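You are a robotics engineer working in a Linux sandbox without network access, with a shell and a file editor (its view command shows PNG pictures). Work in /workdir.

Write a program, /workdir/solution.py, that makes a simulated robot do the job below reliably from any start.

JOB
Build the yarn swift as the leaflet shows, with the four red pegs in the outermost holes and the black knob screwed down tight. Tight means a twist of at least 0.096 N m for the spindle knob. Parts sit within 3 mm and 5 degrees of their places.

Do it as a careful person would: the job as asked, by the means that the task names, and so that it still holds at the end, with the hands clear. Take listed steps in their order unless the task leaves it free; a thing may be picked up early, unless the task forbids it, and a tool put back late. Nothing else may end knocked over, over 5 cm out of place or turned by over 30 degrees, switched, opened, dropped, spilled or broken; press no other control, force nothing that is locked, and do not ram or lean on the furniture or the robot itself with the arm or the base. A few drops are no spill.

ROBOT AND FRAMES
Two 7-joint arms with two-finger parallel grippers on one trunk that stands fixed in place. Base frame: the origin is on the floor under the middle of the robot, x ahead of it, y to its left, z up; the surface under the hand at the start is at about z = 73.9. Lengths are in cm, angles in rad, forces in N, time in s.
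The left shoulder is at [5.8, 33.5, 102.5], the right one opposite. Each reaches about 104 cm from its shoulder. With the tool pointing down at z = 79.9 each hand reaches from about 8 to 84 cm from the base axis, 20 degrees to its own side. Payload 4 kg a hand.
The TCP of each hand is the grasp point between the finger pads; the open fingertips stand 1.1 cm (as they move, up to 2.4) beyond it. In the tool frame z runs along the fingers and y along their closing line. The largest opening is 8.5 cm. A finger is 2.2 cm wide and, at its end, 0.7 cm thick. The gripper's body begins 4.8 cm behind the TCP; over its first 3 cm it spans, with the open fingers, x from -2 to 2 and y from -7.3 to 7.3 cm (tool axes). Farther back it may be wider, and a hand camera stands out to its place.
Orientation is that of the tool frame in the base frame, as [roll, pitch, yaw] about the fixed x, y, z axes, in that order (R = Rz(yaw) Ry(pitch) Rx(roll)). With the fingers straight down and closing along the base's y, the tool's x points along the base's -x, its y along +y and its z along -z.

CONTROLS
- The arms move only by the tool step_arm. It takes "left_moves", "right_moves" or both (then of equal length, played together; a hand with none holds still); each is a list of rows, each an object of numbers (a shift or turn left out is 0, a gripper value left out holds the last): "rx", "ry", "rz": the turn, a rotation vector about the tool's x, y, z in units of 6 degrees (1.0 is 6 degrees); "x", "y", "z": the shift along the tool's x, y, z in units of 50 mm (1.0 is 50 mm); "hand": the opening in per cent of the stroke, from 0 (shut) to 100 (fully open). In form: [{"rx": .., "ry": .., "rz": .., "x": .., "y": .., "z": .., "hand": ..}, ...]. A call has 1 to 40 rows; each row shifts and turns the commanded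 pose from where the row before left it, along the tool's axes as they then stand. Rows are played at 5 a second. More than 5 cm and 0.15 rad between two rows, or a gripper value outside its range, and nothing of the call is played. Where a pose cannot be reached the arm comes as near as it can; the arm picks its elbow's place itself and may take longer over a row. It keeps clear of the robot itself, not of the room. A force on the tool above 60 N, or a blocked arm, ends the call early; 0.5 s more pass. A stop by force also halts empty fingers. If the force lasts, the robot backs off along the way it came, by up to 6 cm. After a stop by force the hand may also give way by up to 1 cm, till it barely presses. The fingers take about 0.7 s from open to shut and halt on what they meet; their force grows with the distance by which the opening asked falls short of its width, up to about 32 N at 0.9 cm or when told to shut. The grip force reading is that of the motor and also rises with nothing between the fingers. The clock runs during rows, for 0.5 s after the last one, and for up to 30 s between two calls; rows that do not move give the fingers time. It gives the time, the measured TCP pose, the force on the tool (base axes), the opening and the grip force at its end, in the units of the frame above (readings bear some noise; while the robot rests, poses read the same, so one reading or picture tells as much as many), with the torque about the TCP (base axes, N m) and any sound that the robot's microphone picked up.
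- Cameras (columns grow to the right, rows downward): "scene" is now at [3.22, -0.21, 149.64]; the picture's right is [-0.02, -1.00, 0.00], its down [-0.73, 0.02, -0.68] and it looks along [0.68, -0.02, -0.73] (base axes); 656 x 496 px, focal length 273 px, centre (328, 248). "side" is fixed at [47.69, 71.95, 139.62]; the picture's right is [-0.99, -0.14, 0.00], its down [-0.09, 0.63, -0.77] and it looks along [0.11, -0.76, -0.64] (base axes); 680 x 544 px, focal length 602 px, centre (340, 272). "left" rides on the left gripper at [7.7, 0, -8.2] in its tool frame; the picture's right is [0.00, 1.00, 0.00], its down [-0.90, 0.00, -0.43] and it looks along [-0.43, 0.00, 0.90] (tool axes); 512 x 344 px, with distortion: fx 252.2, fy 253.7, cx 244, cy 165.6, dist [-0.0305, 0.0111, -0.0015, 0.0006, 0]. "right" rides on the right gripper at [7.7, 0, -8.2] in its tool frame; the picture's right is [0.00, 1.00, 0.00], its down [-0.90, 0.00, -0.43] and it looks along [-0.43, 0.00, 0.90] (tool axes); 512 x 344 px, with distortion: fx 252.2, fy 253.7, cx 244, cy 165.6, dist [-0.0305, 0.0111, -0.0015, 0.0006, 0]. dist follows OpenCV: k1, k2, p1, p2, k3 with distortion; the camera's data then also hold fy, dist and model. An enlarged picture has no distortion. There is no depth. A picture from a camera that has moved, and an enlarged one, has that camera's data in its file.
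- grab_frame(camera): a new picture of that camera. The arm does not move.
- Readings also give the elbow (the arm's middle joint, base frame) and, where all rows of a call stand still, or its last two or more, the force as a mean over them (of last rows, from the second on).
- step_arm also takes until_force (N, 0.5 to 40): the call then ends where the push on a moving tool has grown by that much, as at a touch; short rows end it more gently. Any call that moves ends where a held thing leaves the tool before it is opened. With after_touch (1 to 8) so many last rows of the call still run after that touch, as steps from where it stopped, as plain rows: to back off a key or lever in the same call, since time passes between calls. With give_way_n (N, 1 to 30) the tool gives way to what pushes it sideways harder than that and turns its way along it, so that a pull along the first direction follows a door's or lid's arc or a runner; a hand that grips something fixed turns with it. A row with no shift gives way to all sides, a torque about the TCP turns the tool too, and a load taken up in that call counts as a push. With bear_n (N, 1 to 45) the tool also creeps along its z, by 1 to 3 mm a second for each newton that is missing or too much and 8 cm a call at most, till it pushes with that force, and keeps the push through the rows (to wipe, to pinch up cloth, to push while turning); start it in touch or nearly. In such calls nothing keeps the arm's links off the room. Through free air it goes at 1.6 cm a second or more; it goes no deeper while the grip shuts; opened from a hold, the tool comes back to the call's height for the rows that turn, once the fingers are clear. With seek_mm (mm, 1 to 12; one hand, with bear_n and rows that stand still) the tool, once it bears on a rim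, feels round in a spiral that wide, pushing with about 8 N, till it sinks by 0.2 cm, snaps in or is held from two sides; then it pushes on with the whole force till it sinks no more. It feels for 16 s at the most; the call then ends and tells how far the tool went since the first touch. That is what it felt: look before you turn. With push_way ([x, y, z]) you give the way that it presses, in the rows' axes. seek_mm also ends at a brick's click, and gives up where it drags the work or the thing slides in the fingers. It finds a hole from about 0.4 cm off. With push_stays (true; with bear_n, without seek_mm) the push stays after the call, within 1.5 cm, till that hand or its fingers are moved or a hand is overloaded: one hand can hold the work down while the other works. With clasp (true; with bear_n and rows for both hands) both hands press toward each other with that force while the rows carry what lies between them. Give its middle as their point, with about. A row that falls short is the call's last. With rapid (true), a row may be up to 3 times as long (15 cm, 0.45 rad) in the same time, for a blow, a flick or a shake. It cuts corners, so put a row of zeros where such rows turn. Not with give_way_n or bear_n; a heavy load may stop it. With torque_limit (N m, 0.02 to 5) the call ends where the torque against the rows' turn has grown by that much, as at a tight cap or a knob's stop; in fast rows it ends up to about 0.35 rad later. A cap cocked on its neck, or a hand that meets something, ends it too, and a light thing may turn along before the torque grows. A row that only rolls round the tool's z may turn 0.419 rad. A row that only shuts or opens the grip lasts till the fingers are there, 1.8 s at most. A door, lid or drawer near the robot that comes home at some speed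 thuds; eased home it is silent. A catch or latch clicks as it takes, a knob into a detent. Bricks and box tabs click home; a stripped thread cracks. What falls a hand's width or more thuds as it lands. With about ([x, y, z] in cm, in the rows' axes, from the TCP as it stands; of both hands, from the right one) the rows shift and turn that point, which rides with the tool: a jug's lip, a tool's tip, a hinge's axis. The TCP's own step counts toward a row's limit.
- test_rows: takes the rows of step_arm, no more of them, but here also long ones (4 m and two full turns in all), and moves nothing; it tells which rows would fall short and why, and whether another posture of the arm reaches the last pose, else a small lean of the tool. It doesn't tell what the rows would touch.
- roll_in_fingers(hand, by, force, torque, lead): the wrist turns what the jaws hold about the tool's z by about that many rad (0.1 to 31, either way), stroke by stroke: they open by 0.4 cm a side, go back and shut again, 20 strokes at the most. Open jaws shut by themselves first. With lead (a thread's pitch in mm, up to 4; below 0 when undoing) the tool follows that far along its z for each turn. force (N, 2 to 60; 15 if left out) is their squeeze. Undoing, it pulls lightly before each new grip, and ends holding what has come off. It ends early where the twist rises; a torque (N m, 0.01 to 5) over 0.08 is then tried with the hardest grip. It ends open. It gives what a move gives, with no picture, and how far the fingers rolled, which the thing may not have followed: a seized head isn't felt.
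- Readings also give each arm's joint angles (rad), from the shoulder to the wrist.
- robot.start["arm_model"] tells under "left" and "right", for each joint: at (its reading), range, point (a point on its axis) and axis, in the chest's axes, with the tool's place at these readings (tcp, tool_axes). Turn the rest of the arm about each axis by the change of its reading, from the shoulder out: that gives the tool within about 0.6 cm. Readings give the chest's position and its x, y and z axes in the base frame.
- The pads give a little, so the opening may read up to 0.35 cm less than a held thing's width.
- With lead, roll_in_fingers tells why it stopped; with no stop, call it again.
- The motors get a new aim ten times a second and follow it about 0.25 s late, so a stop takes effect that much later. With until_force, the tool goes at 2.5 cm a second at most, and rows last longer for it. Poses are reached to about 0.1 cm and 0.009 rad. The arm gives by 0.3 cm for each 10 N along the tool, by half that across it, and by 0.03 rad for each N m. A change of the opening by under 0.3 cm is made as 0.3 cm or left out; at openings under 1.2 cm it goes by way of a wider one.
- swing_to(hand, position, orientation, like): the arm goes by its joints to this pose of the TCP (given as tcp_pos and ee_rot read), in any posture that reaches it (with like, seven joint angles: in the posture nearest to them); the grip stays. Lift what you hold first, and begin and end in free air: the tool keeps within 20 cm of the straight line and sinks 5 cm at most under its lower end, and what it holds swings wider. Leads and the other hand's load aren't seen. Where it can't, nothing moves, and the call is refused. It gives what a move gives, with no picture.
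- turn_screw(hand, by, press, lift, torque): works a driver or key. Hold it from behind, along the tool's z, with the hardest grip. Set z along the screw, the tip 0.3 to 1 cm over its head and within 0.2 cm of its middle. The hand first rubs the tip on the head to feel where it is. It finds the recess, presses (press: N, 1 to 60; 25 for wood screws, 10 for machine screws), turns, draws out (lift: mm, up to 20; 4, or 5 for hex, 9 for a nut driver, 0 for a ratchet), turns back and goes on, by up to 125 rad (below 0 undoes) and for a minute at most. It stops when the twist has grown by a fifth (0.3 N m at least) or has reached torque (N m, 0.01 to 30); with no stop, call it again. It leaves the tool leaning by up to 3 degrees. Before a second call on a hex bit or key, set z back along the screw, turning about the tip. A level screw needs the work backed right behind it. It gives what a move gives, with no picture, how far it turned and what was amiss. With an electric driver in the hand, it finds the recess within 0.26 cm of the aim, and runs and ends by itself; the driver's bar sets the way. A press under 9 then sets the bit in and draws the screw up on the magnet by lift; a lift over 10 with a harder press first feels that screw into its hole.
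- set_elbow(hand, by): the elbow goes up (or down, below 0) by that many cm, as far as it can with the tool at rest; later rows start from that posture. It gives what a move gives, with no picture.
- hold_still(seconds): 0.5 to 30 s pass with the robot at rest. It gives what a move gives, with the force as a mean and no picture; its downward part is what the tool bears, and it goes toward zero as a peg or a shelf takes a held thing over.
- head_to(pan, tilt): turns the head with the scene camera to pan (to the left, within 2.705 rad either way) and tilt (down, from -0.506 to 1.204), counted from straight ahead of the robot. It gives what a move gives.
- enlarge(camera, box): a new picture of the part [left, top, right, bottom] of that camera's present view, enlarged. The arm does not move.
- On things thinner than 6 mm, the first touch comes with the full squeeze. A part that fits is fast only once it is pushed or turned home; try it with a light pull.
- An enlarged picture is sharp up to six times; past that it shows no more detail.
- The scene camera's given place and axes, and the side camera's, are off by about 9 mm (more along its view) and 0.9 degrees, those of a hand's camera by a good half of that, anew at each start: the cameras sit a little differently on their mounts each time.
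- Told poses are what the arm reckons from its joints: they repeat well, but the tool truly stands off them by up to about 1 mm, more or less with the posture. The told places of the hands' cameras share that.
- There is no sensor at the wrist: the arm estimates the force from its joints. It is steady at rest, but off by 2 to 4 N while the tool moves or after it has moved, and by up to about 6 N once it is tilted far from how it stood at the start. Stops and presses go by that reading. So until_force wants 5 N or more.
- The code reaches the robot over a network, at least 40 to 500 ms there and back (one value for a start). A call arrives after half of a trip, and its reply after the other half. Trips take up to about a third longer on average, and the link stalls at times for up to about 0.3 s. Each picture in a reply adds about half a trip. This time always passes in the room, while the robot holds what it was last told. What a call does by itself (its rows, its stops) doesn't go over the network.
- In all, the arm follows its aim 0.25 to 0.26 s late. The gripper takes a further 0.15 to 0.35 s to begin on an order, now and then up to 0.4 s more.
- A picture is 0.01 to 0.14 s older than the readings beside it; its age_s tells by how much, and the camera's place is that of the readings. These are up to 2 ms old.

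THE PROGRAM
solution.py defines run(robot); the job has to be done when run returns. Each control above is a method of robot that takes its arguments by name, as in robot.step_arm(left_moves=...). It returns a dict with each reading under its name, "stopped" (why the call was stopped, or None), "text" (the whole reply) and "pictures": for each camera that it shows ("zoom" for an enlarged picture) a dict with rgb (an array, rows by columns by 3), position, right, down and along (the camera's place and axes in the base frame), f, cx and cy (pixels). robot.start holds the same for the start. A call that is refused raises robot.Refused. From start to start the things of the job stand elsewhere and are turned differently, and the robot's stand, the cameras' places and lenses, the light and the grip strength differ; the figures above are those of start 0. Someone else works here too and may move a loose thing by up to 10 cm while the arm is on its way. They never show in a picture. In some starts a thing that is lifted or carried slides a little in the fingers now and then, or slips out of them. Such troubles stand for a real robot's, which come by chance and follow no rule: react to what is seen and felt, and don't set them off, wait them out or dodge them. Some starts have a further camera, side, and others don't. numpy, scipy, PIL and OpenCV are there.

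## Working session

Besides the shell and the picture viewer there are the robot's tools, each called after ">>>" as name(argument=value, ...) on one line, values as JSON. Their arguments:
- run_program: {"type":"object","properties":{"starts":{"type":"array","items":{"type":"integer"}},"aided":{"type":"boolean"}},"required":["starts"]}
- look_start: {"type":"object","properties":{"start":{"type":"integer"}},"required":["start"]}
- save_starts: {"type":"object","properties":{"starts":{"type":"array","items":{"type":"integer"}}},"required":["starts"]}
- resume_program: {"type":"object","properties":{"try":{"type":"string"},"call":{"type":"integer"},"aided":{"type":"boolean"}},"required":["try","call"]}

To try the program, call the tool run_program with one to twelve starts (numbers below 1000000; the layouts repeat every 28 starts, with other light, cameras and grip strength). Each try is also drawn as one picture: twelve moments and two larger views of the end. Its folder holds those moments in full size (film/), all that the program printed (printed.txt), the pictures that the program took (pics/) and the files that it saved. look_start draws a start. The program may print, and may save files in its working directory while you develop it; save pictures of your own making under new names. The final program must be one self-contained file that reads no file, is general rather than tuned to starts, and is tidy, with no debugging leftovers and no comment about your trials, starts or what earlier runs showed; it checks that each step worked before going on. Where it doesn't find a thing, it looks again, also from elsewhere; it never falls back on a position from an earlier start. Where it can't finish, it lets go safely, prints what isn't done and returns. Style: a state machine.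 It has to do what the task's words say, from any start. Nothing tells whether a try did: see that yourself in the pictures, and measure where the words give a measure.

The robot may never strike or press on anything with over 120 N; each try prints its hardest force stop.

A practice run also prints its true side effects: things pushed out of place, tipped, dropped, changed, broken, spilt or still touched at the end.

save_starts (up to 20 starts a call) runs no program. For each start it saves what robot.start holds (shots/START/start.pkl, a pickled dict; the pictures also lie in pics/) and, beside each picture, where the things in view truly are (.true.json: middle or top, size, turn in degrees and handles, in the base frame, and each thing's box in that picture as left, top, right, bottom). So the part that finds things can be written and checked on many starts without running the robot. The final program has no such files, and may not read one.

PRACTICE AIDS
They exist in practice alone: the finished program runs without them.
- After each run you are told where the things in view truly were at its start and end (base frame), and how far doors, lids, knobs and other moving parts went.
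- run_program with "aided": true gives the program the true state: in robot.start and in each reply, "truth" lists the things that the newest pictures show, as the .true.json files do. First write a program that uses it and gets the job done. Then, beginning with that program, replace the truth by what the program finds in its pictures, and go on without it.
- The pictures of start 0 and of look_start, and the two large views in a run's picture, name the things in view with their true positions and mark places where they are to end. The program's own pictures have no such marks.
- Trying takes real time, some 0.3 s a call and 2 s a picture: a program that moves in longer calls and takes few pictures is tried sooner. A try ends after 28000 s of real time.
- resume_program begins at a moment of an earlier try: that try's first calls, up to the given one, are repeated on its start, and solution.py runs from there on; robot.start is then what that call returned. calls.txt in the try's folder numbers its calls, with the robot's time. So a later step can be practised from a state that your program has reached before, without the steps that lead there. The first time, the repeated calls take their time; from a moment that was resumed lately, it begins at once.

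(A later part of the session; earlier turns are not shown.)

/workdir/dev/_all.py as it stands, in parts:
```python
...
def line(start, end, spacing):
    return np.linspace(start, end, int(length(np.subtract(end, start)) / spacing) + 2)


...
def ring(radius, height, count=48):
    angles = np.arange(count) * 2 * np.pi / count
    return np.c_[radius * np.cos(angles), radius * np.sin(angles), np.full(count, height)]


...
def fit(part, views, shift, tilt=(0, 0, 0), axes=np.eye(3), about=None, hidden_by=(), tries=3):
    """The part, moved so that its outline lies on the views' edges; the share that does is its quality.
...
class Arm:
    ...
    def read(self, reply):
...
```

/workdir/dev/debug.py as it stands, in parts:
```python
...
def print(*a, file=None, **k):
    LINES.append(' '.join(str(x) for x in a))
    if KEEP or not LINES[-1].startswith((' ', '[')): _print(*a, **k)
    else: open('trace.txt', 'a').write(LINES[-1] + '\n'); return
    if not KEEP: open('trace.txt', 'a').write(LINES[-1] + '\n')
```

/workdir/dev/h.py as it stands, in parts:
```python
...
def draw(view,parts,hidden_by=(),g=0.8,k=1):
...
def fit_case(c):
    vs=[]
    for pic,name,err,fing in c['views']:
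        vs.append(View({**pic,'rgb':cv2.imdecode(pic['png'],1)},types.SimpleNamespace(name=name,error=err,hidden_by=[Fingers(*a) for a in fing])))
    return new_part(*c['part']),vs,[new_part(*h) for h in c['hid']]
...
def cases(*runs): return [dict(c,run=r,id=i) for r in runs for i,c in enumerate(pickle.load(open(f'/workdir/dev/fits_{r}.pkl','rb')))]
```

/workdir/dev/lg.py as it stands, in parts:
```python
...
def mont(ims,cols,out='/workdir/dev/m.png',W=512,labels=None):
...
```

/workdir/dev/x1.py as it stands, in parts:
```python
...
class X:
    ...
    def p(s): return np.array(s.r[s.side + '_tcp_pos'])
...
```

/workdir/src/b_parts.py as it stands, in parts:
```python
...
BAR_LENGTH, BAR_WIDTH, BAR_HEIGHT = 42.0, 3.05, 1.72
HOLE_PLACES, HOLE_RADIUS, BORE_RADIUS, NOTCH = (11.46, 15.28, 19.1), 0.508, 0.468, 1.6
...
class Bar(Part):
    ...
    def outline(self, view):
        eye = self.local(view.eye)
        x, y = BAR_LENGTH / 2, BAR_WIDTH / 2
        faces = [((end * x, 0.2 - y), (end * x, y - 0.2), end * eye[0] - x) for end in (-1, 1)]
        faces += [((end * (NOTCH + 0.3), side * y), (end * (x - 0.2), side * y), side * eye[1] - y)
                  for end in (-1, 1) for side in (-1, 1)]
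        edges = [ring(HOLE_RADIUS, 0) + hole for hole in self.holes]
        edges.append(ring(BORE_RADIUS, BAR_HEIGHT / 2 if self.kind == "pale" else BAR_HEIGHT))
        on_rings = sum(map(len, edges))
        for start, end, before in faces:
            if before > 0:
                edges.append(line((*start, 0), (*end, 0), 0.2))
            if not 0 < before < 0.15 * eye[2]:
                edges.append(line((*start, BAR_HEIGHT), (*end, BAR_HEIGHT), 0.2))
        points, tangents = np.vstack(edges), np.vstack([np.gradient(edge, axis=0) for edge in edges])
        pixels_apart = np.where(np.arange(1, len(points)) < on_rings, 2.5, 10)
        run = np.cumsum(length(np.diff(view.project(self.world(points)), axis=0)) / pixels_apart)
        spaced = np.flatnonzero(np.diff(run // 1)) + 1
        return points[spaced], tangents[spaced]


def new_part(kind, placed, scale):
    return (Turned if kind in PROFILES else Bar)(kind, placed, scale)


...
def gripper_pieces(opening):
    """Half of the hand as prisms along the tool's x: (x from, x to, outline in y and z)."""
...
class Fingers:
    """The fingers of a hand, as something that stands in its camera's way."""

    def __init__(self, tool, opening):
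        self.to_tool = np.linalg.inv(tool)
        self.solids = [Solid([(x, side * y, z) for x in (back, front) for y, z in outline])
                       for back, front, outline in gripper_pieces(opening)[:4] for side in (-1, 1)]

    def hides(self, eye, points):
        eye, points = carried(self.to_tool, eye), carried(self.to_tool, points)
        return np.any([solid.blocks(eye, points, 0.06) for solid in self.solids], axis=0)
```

```bash
cd /workdir && cat dev/mk.sh dev/debug.py dev/h.py dev/replay.py dev/refit.py dev/tt.py; cat /tmp/b.py; ls runs
```

```text
#!/bin/sh
# mk.sh [dev [extra files]] : builds solution.py
cd /workdir; cat src/[a-y]_*.py > solution.py
if [ "$1" = dev ]; then shift; cat dev/debug.py "$@" >> solution.py; fi
python3 -m py_compile solution.py && wc -l solution.py


# ================================================================ DEV ONLY
import pickle, time
np.set_printoptions(precision=2, suppress=True, linewidth=200)
class Rec:
    def __init__(s, robot):
        s.r, s.start, s.Refused, s.log, s.truth, s.t = robot, robot.start, robot.Refused, [], robot.start.get('truth', []), 0
        s.keep('start', {}, robot.start)
    def keep(s, name, kw, reply):
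        q = dict(reply)
        q['pictures'] = {k: {**{a: b for a, b in p.items() if a != 'rgb'}, 'png': cv2.imencode('.png', p['rgb'])[1]} for k, p in reply.get('pictures', {}).items()}
        s.log.append((name, kw, q))
    def __getattr__(s, name):
        def call(**kw):
            reply = getattr(s.r, name)(**kw)
            s.keep(name, kw, reply); s.t = reply.get('time_s', s.t)
            if reply.get('pictures'): s.truth = reply.get('truth', [])
            n = len(s.log) - 1
            if name == 'test_rows':
                if 'every row' not in reply['text']: print(f'   [{n}] test_rows:', reply['text'][:200].replace('\n', ' / '))
            elif reply.get('stopped') or 'heard' in reply.get('text', '') or name == 'roll_in_fingers':
                side = 'left' if 'left_moves' in kw or kw.get('hand') == 'left' else 'right'
                print(f'   [{n}] {name} t={s.t}', reply.get('stopped'), [l for l in reply['text'].split('\n') if l.startswith(('heard', 'fingers rolled'))], reply.get(side + '_tcp_pos'), reply.get(side + '_wrist_force'), reply.get(side + '_width'))
            return reply
        return call
REC = None
FITS = []
_fit = fit
def fit(part, views, *a, **k):
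    r = _fit(part, views, *a, **k)
    import sys
    who = sys._getframe(1).f_code.co_name
    if who == 'settle': who = sys._getframe(2).f_code.co_name
    ts = [t for t in REC.truth if part.kind in t['name']]
    out = ''
    if ts:
        t = min(ts, key=lambda t: length(r.middle - t['centre']))
        out = f'err {r.middle - t["centre"]} tilt {np.degrees(np.arccos(min(1, r.axis[2]))):.1f}/{t["tilt"]}'
        if isinstance(r, Bar): out += f' dyaw {np.degrees(nearest(r.heading - t["yaw"] * DEG, 0, np.pi)):.1f}'
    hid = k.get('hidden_by', a[4] if len(a) > 4 else ())
    FITS.append((len(REC.log) - 1, who, part, r, views, hid, views[0].camera.error) if KEEP else None)
    if who not in ('identify', 'fit_whole_bar') or r.quality > 0.55:
        print(f'   [{len(REC.log) - 1}] #{len(FITS) - 1} {who} {views[0].camera.name[0]} {part.kind} q{r.quality:.2f} moved {r.middle - part.middle} {out}')
    return r
KEEP = False
def traced(name):
    f = getattr(Builder, name)
    def g(self, *a):
        if name.upper() in State.__members__: print(f'[{len(REC.log) - 1}] t={REC.t} {name.upper()} {self.name} {self.arm.side}' + (f' spot {self.spot.place} axis {self.spot.axis}' if self.spot else ''))
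        r = f(self, *a)
        if name == 'best_grasp': print(f'   grasp {r[0].side} {r[1].place} h{np.degrees(r[1].heading - r[0].inward(r[1].place)):.0f} l{np.degrees(r[1].lean):.0f}')
        if name == 'best_placing': print(f'   placing {r.place} h{np.degrees(r.heading - self.arm.inward(r.place)):.0f} l{np.degrees(r.lean):.0f}')
        if name == 'measure': d = self.arm.held.place - self.mouth(); print(f'   => load-mouth {d} w {self.arm.opening}')
        if name == 'calibrate_arm': print(f'   => q{r.quality:.2f} scale {r.scale:.3f} err {a[0].camera.error[:3, 3]} {np.degrees(turn_vector(a[0].camera.error[:3, :3]))}', [(round(t['size'][0] / 42, 3), r.middle - t['centre']) for t in REC.truth if r.kind in t['name']])
        if name == 'knob_height': print(f'   => knob height {r:.2f}')
        return r
    setattr(Builder, name, g)
for _n in [s.name.lower() for s in State if s.name != 'END'] + ['best_grasp', 'best_placing', 'measure', 'calibrate_arm', 'knob_height']: traced(_n)
def run(robot):
    global REC, B
    REC = Rec(robot)
    try:
        B = Builder(REC); B.run()
    except Exception:
        import traceback; traceback.print_exc(file=__import__('sys').stdout)
    finally:
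        if not KEEP: pickle.dump(REC.log, open('log.pkl', 'wb'))
_print = print
LINES = []
def print(*a, file=None, **k):
    LINES.append(' '.join(str(x) for x in a))
    if KEEP or not LINES[-1].startswith((' ', '[')): _print(*a, **k)
    else: open('trace.txt', 'a').write(LINES[-1] + '\n'); return
    if not KEEP: open('trace.txt', 'a').write(LINES[-1] + '\n')
import sys,glob,os,pickle,time,json; sys.path.insert(0,'/workdir/dev')
from lg import *
src=''.join(open(f).read() for f in sorted(glob.glob('/workdir/src/[a-y]_*.py')))
open('/workdir/dev/_all.py','w').write(src)
exec(compile(src,'/workdir/dev/_all.py','exec'))
def tr(e,k): return [t for t in e['truth'] if k in t['name']]
def tscale(L):
    return [t for e in L for t in e['truth'] if 'arm' in t['name']][0]['size'][0]/42
def tpart(t,k,s):
    c=np.array(t['centre']); c[2]-=t['size'][2]/2
    return new_part(k,pose(c,turn(UP*t['yaw']*DEG)),s)
def draw(view,parts,hidden_by=(),g=0.8,k=1):
    im=(255*(np.clip(view.rgb,0,255)/255)**g).astype(np.uint8)
    if k!=1: im=cv2.resize(im,None,fx=k,fy=k)
    for p in parts:
        E=Edges(p,view,hidden_by)
        if not len(E.points): continue
        E.match(0.06); ok=E.found&(abs(E.errors(p))<2)
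        for (u,v),o in zip((E.pixels+.5)*k-.5,ok): cv2.circle(im,(int(round(u*16)),int(round(v*16))),12,(0,255,0) if o else (255,0,255),-1,cv2.LINE_AA,4)
    return im
RUNS=sorted([r.split('/')[-1] for r in glob.glob('/workdir/runs/01[02]_*')], key=lambda s:int(s.split('start')[1]))
def shot_truth(s):
    T={}
    for f in glob.glob(f'/workdir/shots/{s}/pics/*.true.json'):
        for t in json.load(open(f))['things']: T[t['name'],tuple(t['centre'])]=t
    return dict(truth=list(T.values()))
import types
def fit_case(c):
    vs=[]
    for pic,name,err,fing in c['views']:
        vs.append(View({**pic,'rgb':cv2.imdecode(pic['png'],1)},types.SimpleNamespace(name=name,error=err,hidden_by=[Fingers(*a) for a in fing])))
    return new_part(*c['part']),vs,[new_part(*h) for h in c['hid']]
def terr(r,c):
    ts=[t for t in c['truth'] if r.kind in t['name']]
    return min((r.middle-t['centre'] for t in ts),key=length) if ts else np.full(3,np.nan)
def cases(*runs): return [dict(c,run=r,id=i) for r in runs for i,c in enumerate(pickle.load(open(f'/workdir/dev/fits_{r}.pkl','rb')))]
"""exec me, then replay(run): reruns the present source on a recorded try; FITS holds every fit"""
exec(open('/workdir/dev/h.py').read())
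exec(compile(open('/workdir/dev/debug.py').read(),'/workdir/dev/debug.py','exec'))
class Diverged(BaseException): pass
def load(run_):
    L=pickle.load(open(glob.glob(f'/workdir/runs/{run_}*/log.pkl')[0],'rb'))
    for _,_,q in L:
        for p in q.get('pictures',{}).values(): p['rgb']=cv2.imdecode(p['png'],1)
    return L
class Replay:
    class Refused(Exception): pass
    def __init__(s,L,upto): s.L,s.i,s.start,s.upto=L,0,L[0][2],upto
    def __getattr__(s,name):
        def call(**kw):
            s.i+=1
            if s.i>=len(s.L) or s.i>s.upto or s.L[s.i][0]!=name: raise Diverged(f'{s.i} {name}')
            return s.L[s.i][2]
        return call
def replay(run_,upto=1e9,quiet=True):
    global KEEP; KEEP=True; FITS.clear(); L=load(run_)
    import io,contextlib
    try:
        with contextlib.redirect_stdout(io.StringIO() if quiet else sys.stdout): run(Replay(L,upto))
    except Diverged as d: print('stopped at',d)
    return L
def show(ids,cols=4,W=490):
    ims=[];lb=[]
    for i in ids:
        n,who,p,r,vs,hid,vs[0].camera.error=FITS[i]
        for v in vs: ims.append(draw(v,[r],hid)); lb.append(f'#{i} [{n}] {who} {r.kind} q{r.quality:.2f}')
    mont(ims,cols,W=W,labels=lb)
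if len(sys.argv)>2 and sys.argv[0].endswith('replay.py'):
    ids=[int(x) for x in sys.argv[3:]]; replay(sys.argv[1],int(sys.argv[2]),quiet=bool(ids))
    if ids: show(ids)
"""collects the fits of recorded tries (with the source they ran with) into a pickle of plain data"""
import sys,glob,pickle,cv2,numpy as np
def collect(run_):
    d=glob.glob(f'/workdir/runs/{run_}*')[0]
    G={}; exec(compile(open(d+'/solution.py').read(),'sol','exec'),G); G['KEEP']=True
    L=[e for f in sorted(glob.glob(d+'/log*.pkl')) for e in pickle.load(open(f,'rb'))]
    for _,_,q in L:
        for p in q.get('pictures',{}).values(): p['rgb']=cv2.imdecode(p['png'],1)
    class Div(BaseException): pass
    class Replay:
        class Refused(Exception): pass
        def __init__(s): s.i,s.start=0,L[0][2]
        def __getattr__(s,name):
            def call(**kw):
                s.i+=1
                if s.i>=len(L) or L[s.i][0]!=name: raise Div()
                return L[s.i][2]
            return call
    V=G['View']; init=V.__init__
    def ini(s,p,c): init(s,p,c); s.pic={k:v for k,v in p.items() if k!='rgb'}
    V.__init__=ini
    F=G['Fingers']; fi=F.__init__
    def fin(s,t,o): fi(s,t,o); s.args=(t,float(o))
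    F.__init__=fin
    out=[]; f0=G['_fit']; P=lambda p:(p.kind,p.pose.copy(),p.scale)
    def fit(part,views,shift,tilt=(0,0,0),axes=np.eye(3),about=None,hidden_by=(),tries=3):
        r=f0(part,views,shift,tilt,axes,about,hidden_by,tries)
        who=sys._getframe(1).f_code.co_name
        if who=='settle': who=sys._getframe(2).f_code.co_name
        out.append(dict(n=len(G['REC'].log)-1,who=who,part=P(part),res=P(r),q=r.quality,shift=shift,tilt=tilt,axes=axes,about=about,hid=[P(h) for h in hidden_by],tries=tries,truth=G['REC'].truth,
             views=[(v.pic,v.camera.name,v.camera.error.copy(),[h.args for h in v.hidden_by if hasattr(h,'args')]) for v in views]))
        return r
    G['fit']=fit; G['_print']=lambda *a,**k:None
    try: G['run'](Replay())
    except Div: pass
    pickle.dump(out,open(f'/workdir/dev/fits_{run_}.pkl','wb')); print(run_,len(out))
if __name__=='__main__':
    for r in sys.argv[1:]: collect(r)
"""tt.py RUN FROM TO [names]: tcp, force and truth per call"""
import sys,pickle,glob,numpy as np
L=pickle.load(open(glob.glob(f'/workdir/runs/{sys.argv[1]}*/log.pkl')[0],'rb'))
names=sys.argv[4:] or ['peg','arm']
last=None
for i in range(int(sys.argv[2]),min(len(L),int(sys.argv[3])+1)):
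    n,kw,q=L[i]
    side='left' if 'left_moves' in kw or 'left' in (kw.get('hand'),kw.get('camera')) else 'right'
    if n=='test_rows': continue
    print(i,n,side[0],q.get('time_s'),q.get(side+'_tcp_pos'),q.get(side+'_wrist_force'),q.get(side+'_width'),(q.get('stopped') or '')[:60],list(q.get('pictures',{})),[l for l in q['text'].split('\n') if 'heard' in l])
    T=[(t['name'],t['centre'],t['yaw'],t['tilt']) for t in q.get('truth',[]) if any(k in t['name'] for k in names)]
    if T and T!=last:
        for t in T: print('       ',*t)
        last=T
exec(open('/workdir/dev/h.py').read()); np.set_printoptions(precision=2)
rng=np.random.default_rng(0); bad=n=0
for c in cases('016_start3','016_start9'):
    if c['who']=='identify' or c['part'][0] not in('pale','dark') or (c['who']=='fit_whole_bar' and c['shift'][0]==0.4): continue
    p,vs,hid=fit_case(c); ref=new_part(*c['res']); qs=[]; ds=[]
    for k in range(6):
        ab=ref.middle if c['about'] is None else c['about']
        q=p if k==0 else ref.moved(c['axes']@(rng.normal(size=3)*c['shift'])*.8,turn(c['axes']@(rng.normal(size=3)*c['tilt'])*.8),ab)
        r=fit(q,vs,c['shift'],c['tilt'],c['axes'],c['about'],hid,c['tries']); qs.append(r.quality); ds.append(length(r.middle-ref.middle))
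    b=(np.array(qs)<max(qs)-0.06).sum(); bad+=b; n+=6
    if b or max(qs)<0.9: print(c['run'][-2:],c['id'],c['who'][:12],vs[0].camera.name[0],p.kind,np.array(qs),np.array(ds))
print(bad,n)
002_start0
004_start0
005_start0
006_start0
007_start0
008_start0
009_start0
010_start1
010_start10
010_start12
010_start13
010_start2
010_start7
011_start0
012_start11
012_start14
012_start15
012_start16
012_start17
012_start19
012_start3
012_start4
012_start5
012_start6
012_start8
012_start9
013_start0
013_start14
013_start3
013_start8
015_start0
015_start3
016_start0
016_start14
016_start3
016_start9
017_start0
018_start0
019_start0
020_start0
```

View /workdir/start0/pics/000_scene.png

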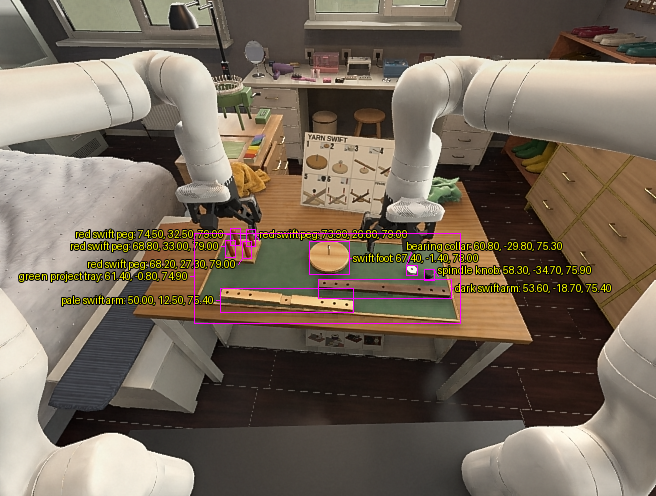

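```bash
cd /workdir && cat dev/lg.py dev/mont.py dev/x1.py dev/p1.py; cat > /tmp/c.py <<'E'
exec(open('/workdir/dev/h.py').read()); np.set_printoptions(precision=2,suppress=True)
C={(c['run'][-1],c['id']):c for c in cases('016_start3','016_start9')}
ims=[];lb=[]
for k in [('3',19),('9',9),('9',17),('9',19),('9',20)]:
    c=C[k]; p,vs,hid=fit_case(c); ref=new_part(*c['res'])
    r=fit(p,vs,c['shift'],c['tilt'],c['axes'],c['about'],hid,c['tries'])
    r2=fit(ref,vs,c['shift'],c['tilt'],c['axes'],c['about'],hid,0)
    print(k,c['who'],p.kind,r.quality,r2.quality,c['q'],r.middle-ref.middle,r2.middle-ref.middle)
    ims+= [draw(vs[0],[r],hid)]; lb+=[f'{k} new {r.quality:.2f}']
mont(ims,3,W=640,labels=lb)
E
python3 /tmp/c.py
```

```text
import pickle,cv2,numpy as np
from PIL import Image, ImageDraw
np.set_printoptions(precision=3, suppress=True, linewidth=200)
def log(run):
    L=pickle.load(open(f'/workdir/runs/{run}/log.pkl','rb'))
    for e in L: e['pic']['rgb']=cv2.imdecode(e['pic']['png'],1)
    return L
def mont(ims,cols,out='/workdir/dev/m.png',W=512,labels=None):
    H=W*344//512
    M=Image.new('RGB',(cols*W,((len(ims)+cols-1)//cols)*H))
    for i,a in enumerate(ims):
        im=Image.fromarray(a); s=min(W/im.width,H/im.height)
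        if s!=1: im=im.resize((int(im.width*s),int(im.height*s)),Image.LANCZOS)
        if labels: ImageDraw.Draw(im).text((3,3),labels[i],fill=(255,255,0))
        M.paste(im,((i%cols)*W,(i//cols)*H))
    M.save(out)
import sys,glob,os
from PIL import Image, ImageDraw
out=sys.argv[1]; cols=int(sys.argv[2]); fs=sys.argv[3:]
ims=[Image.open(f).convert('RGB') for f in fs]
W=int(os.environ.get('W',512)); H=int(os.environ.get('H',W*344//512))
rows=(len(ims)+cols-1)//cols
M=Image.new('RGB',(cols*W,rows*H))
for i,(im,f) in enumerate(zip(ims,fs)):
    s=min(W/im.width,H/im.height)
    im=im.resize((int(im.width*s),int(im.height*s)),Image.LANCZOS) if s!=1 else im
    ImageDraw.Draw(im).text((3,3),'/'.join(f.split('/')[-3:]).replace('pics/',''),fill=(255,255,0))
    M.paste(im,((i%cols)*W,(i//cols)*H))
M.save(out)
import numpy as np
from scipy.spatial.transform import Rotation as Ro
class X:
    def __init__(s, robot, side='left'): s.robot, s.r, s.side = robot, robot.start, side
    def play(s, rows, **k): s.r = s.robot.step_arm(**{s.side + '_moves': rows}, **k); return s.r
    @property
    def p(s): return np.array(s.r[s.side + '_tcp_pos'])
    @property
    def R(s): return Ro.from_euler('xyz', s.r[s.side + '_ee_rot']).as_matrix()
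    def by(s, d, n=None, **k):
        n = n or int(np.linalg.norm(d) / 0.4) + 1
        return s.play([dict(zip('xyz', (s.R.T @ np.array(d, float) / 5 / n).tolist()))] * n, **k)
    def grip(s, w): return s.play([{'hand': 100 * w / 8.5}])
    def T(s, k): return [t for t in s.r['truth'] if k in t['name']]
    def state(s):
        peg = min(s.T('peg'), key=lambda t: np.linalg.norm(s.p - t['centre']))
        pa, da = s.T('pale')[0], s.T('dark')[0]
        return f"peg {peg['centre']} y{peg['yaw']:.0f} t{peg['tilt']} pale {pa['yaw']:.0f}/{pa['tilt']} dark {da['yaw']:.0f}/{da['tilt']}"
    def to(s, goal, tries=1, **k):
        for _ in range(tries):
            d = np.array(goal) - s.p
            if np.linalg.norm(d) > 0.03: s.by(d, **k)
    def zs(s): return [t['centre'][2] for t in s.T('peg')]
"""planner dry run on the true layouts"""
exec(open('/workdir/dev/h.py').read())
class Fake:
    Refused=KeyError
    def __init__(s,n): s.start=pickle.load(open(f'/workdir/shots/{n}/start.pkl','rb'))
def world(n):
    B=Builder(Fake(n)); e=shot_truth(n); s=tscale([e]); B.scale=s; B.calibrated=True
    for k in('foot','collar','pale','dark','knob'): B.parts[k]=tpart(tr(e,k)[0],k,s)
    for i,t in enumerate(tr(e,'peg')): B.parts[f'peg {i+1}']=tpart(t,'peg',s)
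    f=tr(e,'foot')[0]; T=Tray.__new__(Tray); T.heading=(f['yaw']+90)*DEG; T.centre=B.parts['foot'].place-6*level(T.heading); T.half=np.array([14.85,40.1])*s; B.tray=T
    B.stands=[new_part('stand',p.pose,s) for p in B.parts.values() if p.kind=='peg']
    for a in B.arms: a.stance=a.rest
    return B
def uv(B,p): return ((p-B.tray.centre)@turn(UP*B.tray.heading))[:2].round(0).astype(int).tolist()
def dry(B,tag):
    t0=time.time(); out=[]
    for _ in range(14):
        st=B.choose()
        if st is State.TIGHTEN: B.tight=True; out.append('screw %.0f'%min(a.span(B.parts['foot'].place) for a in B.arms)); continue
        if st is not State.FETCH: break
        c,arm,g,p=B.transfers(B.name,B.goal())[0]
        out.append('%s%s %s%.0f/%.0f h%.0f/%.0f c%.1f'%(B.name.replace(' ',''),uv(B,B.spot.place) if B.spot else '',arm.side[0],g.lean/DEG,p.lean/DEG,(g.heading-arm.inward(g.place))/DEG,(p.heading-arm.inward(p.place))/DEG,c)+(' X%.0f'%((B.cross_heading-B.tray.heading)/DEG) if B.name=='pale' else ''))
        B.parts[B.name]=B.goal(); arm.stance=p
        if not B.spot: B.seated.add(B.name)
    print(tag,' | '.join(out),'%.1fs'%(time.time()-t0))
if __name__=='__main__':
  for n in [int(x) for x in sys.argv[1:]] or range(20):
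    try: dry(world(n),n)
    except Setback as x: print(n,'FAIL',x)
('3', 19) calibrate_arm dark 0.8188540279034102 0.7663045814793767 0.7552791599733348 [-0.32  0.01 -1.24] [-0.24  0.01 -0.97]
('9', 9) calibrate_arm pale 0.7975200029660239 0.8112868618668155 0.9404403336633764 [ 0.11  0.03 -0.38] [ 0.12  0.03 -0.37]
('9', 17) calibrate_arm dark 0.8071468782650102 0.818615140626262 0.9991802606415958 [ 0.07  0.   -0.2 ] [ 0.08 -0.   -0.23]
('9', 19) calibrate_arm dark 0.8343333396519607 0.8347920404277162 0.9981907237049191 [ 0.05 -0.03 -0.18] [ 0.04 -0.02 -0.14]
('9', 20) calibrate_arm dark 0.8300967545340665 0.7694842167394244 0.7395557536398822 [-0.33 -0.2  -1.31] [-0.1  -0.1  -0.43]
```

View /workdir/dev/m.png

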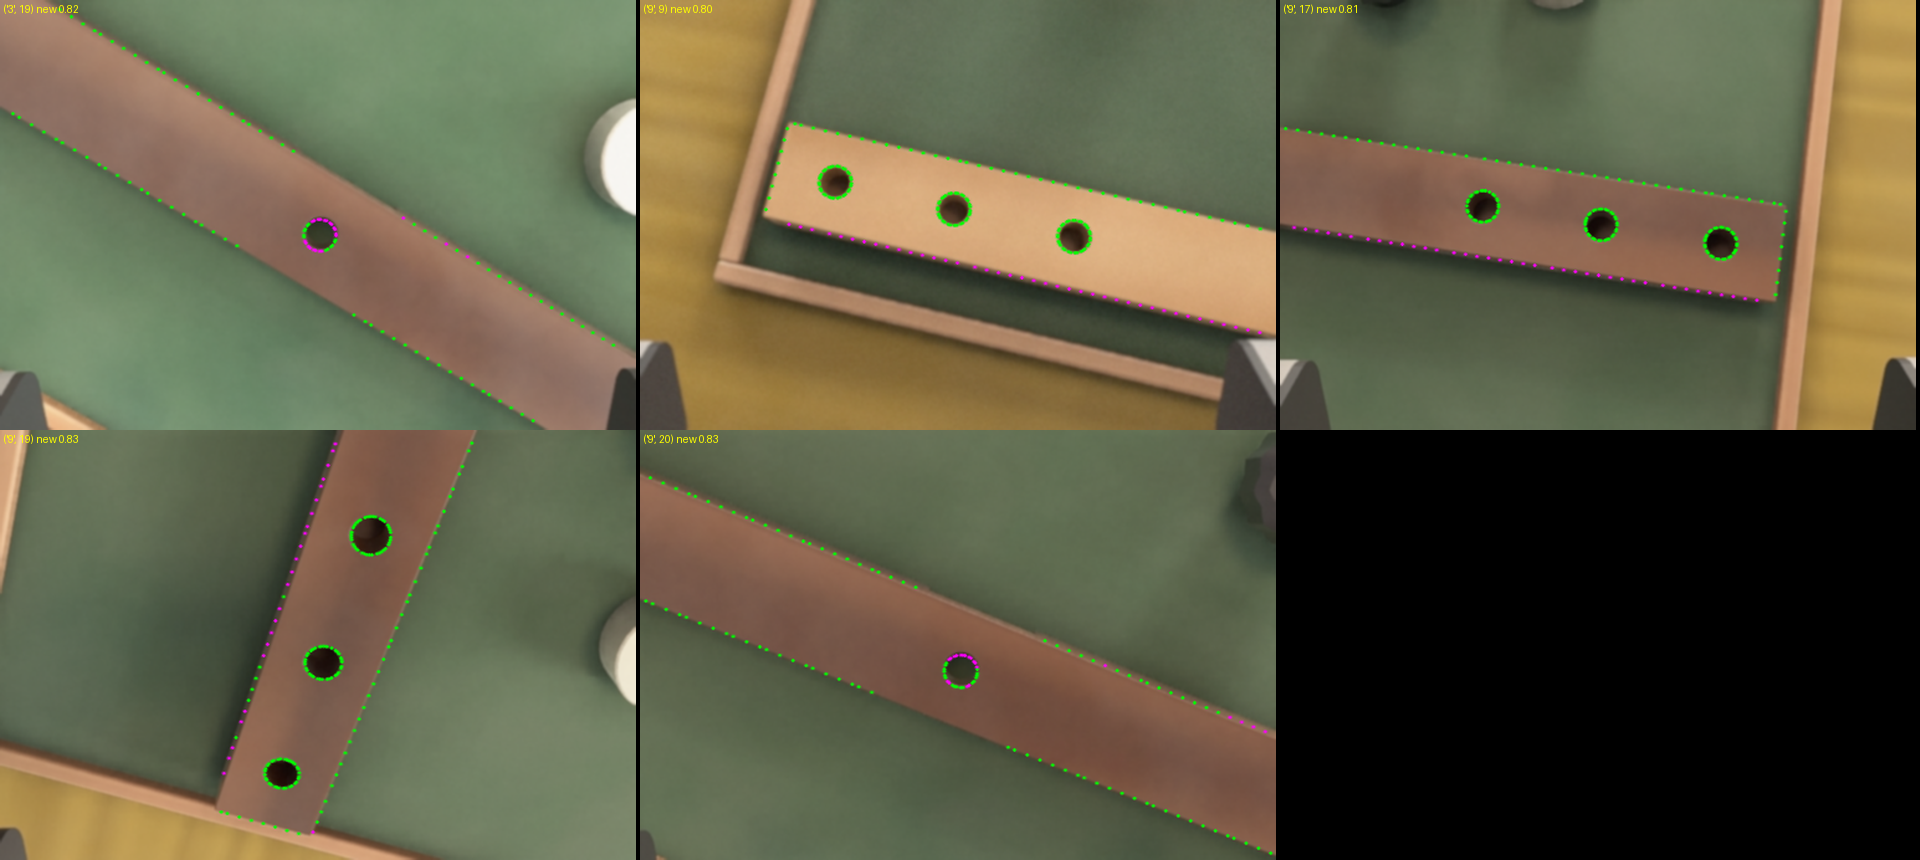

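```bash
cd /workdir && python3 - <<'E'
p='src/b_parts.py'; s=open(p).read()
old=s[s.index("        edges.append(ring(BORE_RADIUS, BAR_HEIGHT / 2 if"):s.index("        points, tangents = np.vstack(edges), np.vstack([np.gradient")]
new='''        if self.kind == "dark" or abs(eye[0]) < 1.3 * eye[2]:
            edges.append(ring(BORE_RADIUS, BAR_HEIGHT / 2 if self.kind == "pale" else BAR_HEIGHT))
        on_rings = sum(map(len, edges))
        for start, end, before in faces:  # of a face seen at a grazing angle, either edge may show
            heights = (0, BAR_HEIGHT) if before > 0.15 * eye[2] else (BAR_HEIGHT,) * int(before < 0.025 * eye[2])
            edges += [line((*start, height), (*end, height), 0.2) for height in heights]
'''
s=s.replace(old,new).replace("gripper_pieces(opening)[:4]","gripper_pieces(opening)[:5]").replace("The fingers of a hand, as something that stands in its camera's way.","The fingers and palm of a hand, as something that stands in a camera's way.")
open(p,'w').write(s)
E
python3 /tmp/b.py; python3 dev/mont.py dev/m.png 4 $(for i in 1 2 4 5 7 8 10 11 13 15 17 19; do ls shots/$i/pics/*scene.png; done)
```

```text
t3 6 fit_whole_ba l pale [0.89 0.87 0.87 0.87 0.86 0.87] [0.12 0.11 0.1  0.11 0.13 0.13]
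t3 62 measure r dark [0.67 0.64 0.68 0.61 0.66 0.67] [0.02 0.01 0.02 0.13 0.02 0.01]
t3 63 measure r dark [0.65 0.65 0.63 0.54 0.66 0.65] [0.05 0.05 0.54 0.1  0.33 0.05]
t9 59 measure l dark [0.83 0.79 0.81 0.82 0.83 0.82] [0.06 0.04 0.05 0.03 0.05 0.06]
t9 62 measure l dark [0.82 0.81 0.83 0.83 0.81 0.82] [0.1  0.08 0.11 0.12 0.11 0.08]
t9 65 measure l dark [0.84 0.84 0.81 0.84 0.85 0.83] [0.06 0.06 0.06 0.06 0.1  0.09]
t9 67 measure_base l pale [0.88 0.88 0.88 0.88 0.88 0.88] [0.03 0.02 0.03 0.03 0.02 0.02]
t9 69 measure_base l pale [0.9  0.9  0.91 0.9  0.91 0.98] [0.04 0.04 0.04 0.04 0.04 0.05]
7 312
```

View /workdir/dev/m.png

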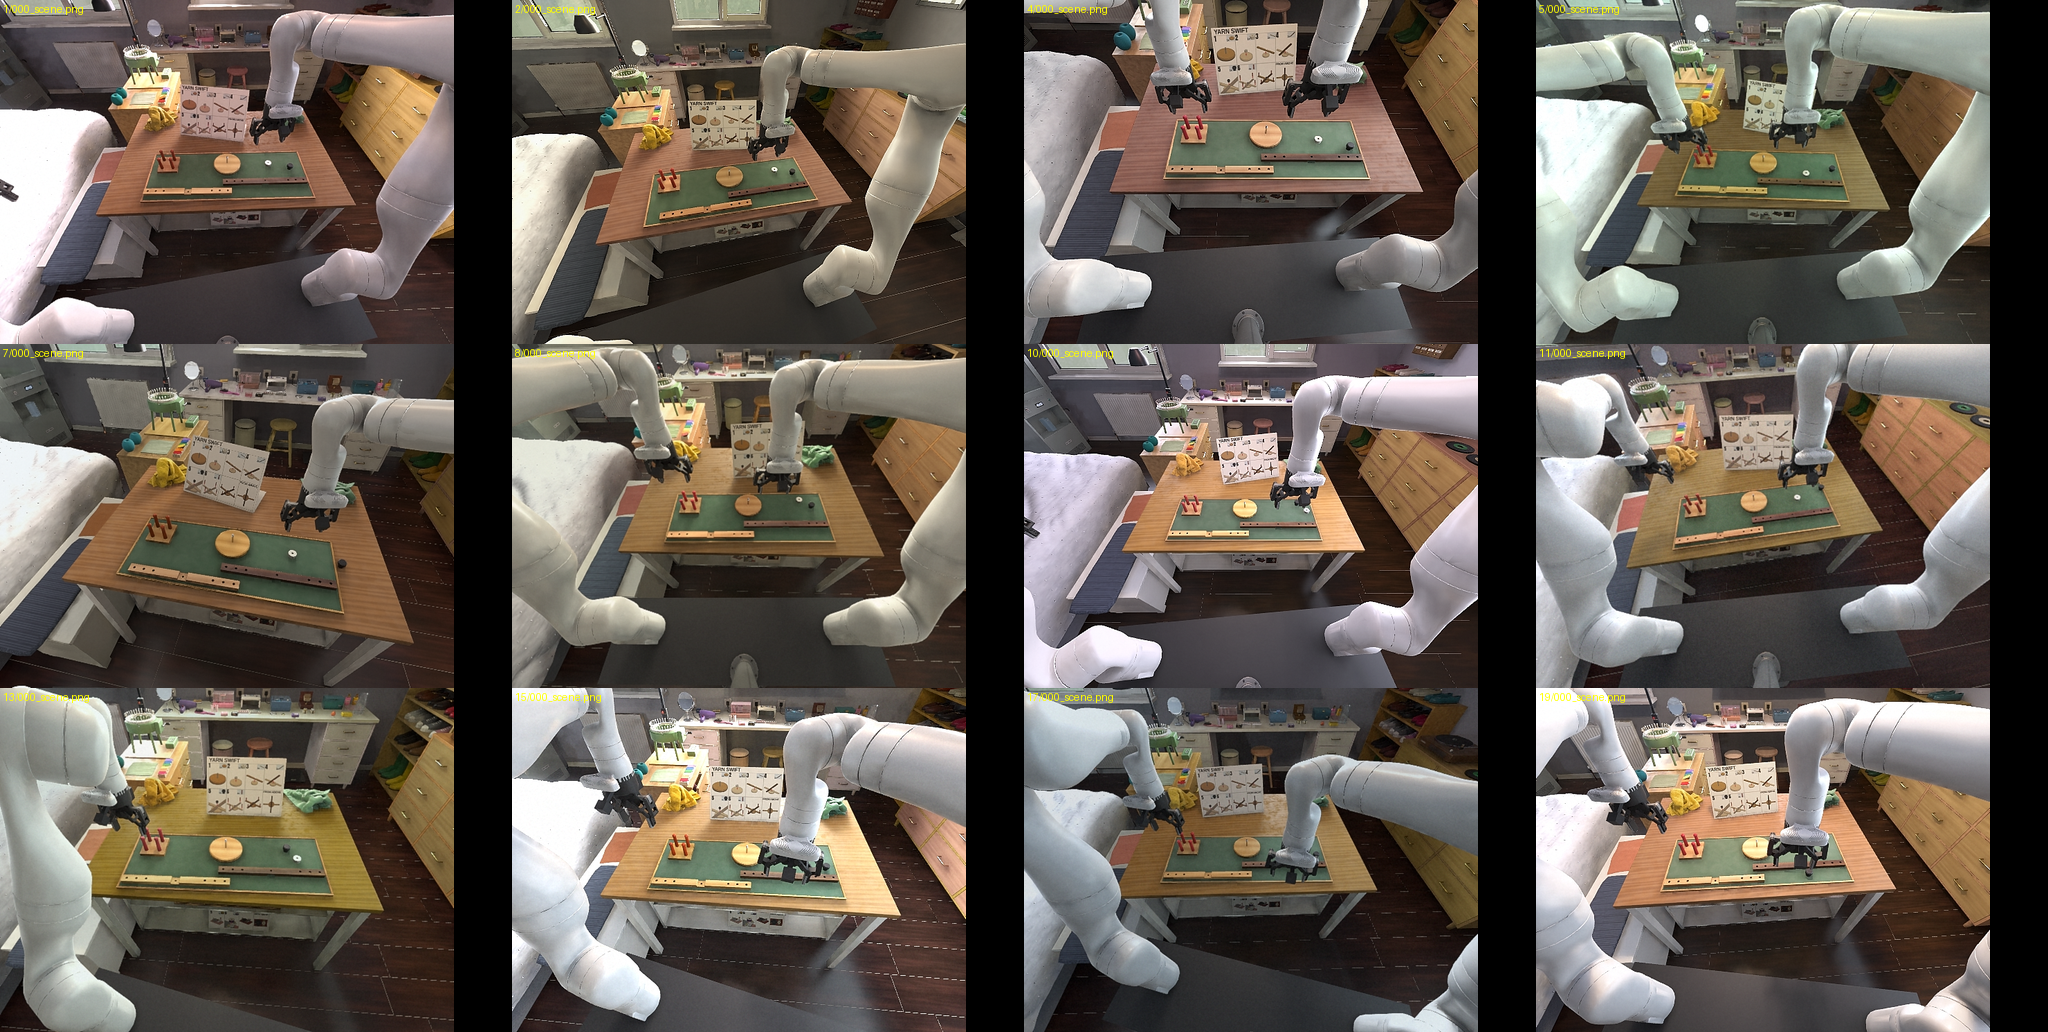

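```bash
cd /workdir && cat > /tmp/c.py <<'E'
exec(open('/workdir/dev/h.py').read()); np.set_printoptions(precision=2,suppress=True)
C={(c['run'][-1],c['id']):c for c in cases('016_start3','016_start9')}
ims=[];lb=[]
for k in [('3',62),('9',59)]:
    c=C[k]; p,vs,hid=fit_case(c); ref=new_part(*c['res'])
    r=fit(p,vs,c['shift'],c['tilt'],c['axes'],c['about'],hid,c['tries'])
    ims+= [draw(v,[r],hid,k=2) for v in vs]; lb+=[f'{k} new {r.quality:.2f}']*2
mont(ims,2,W=800,labels=lb)
E
python3 /tmp/c.py
```

```text
(no output)
```

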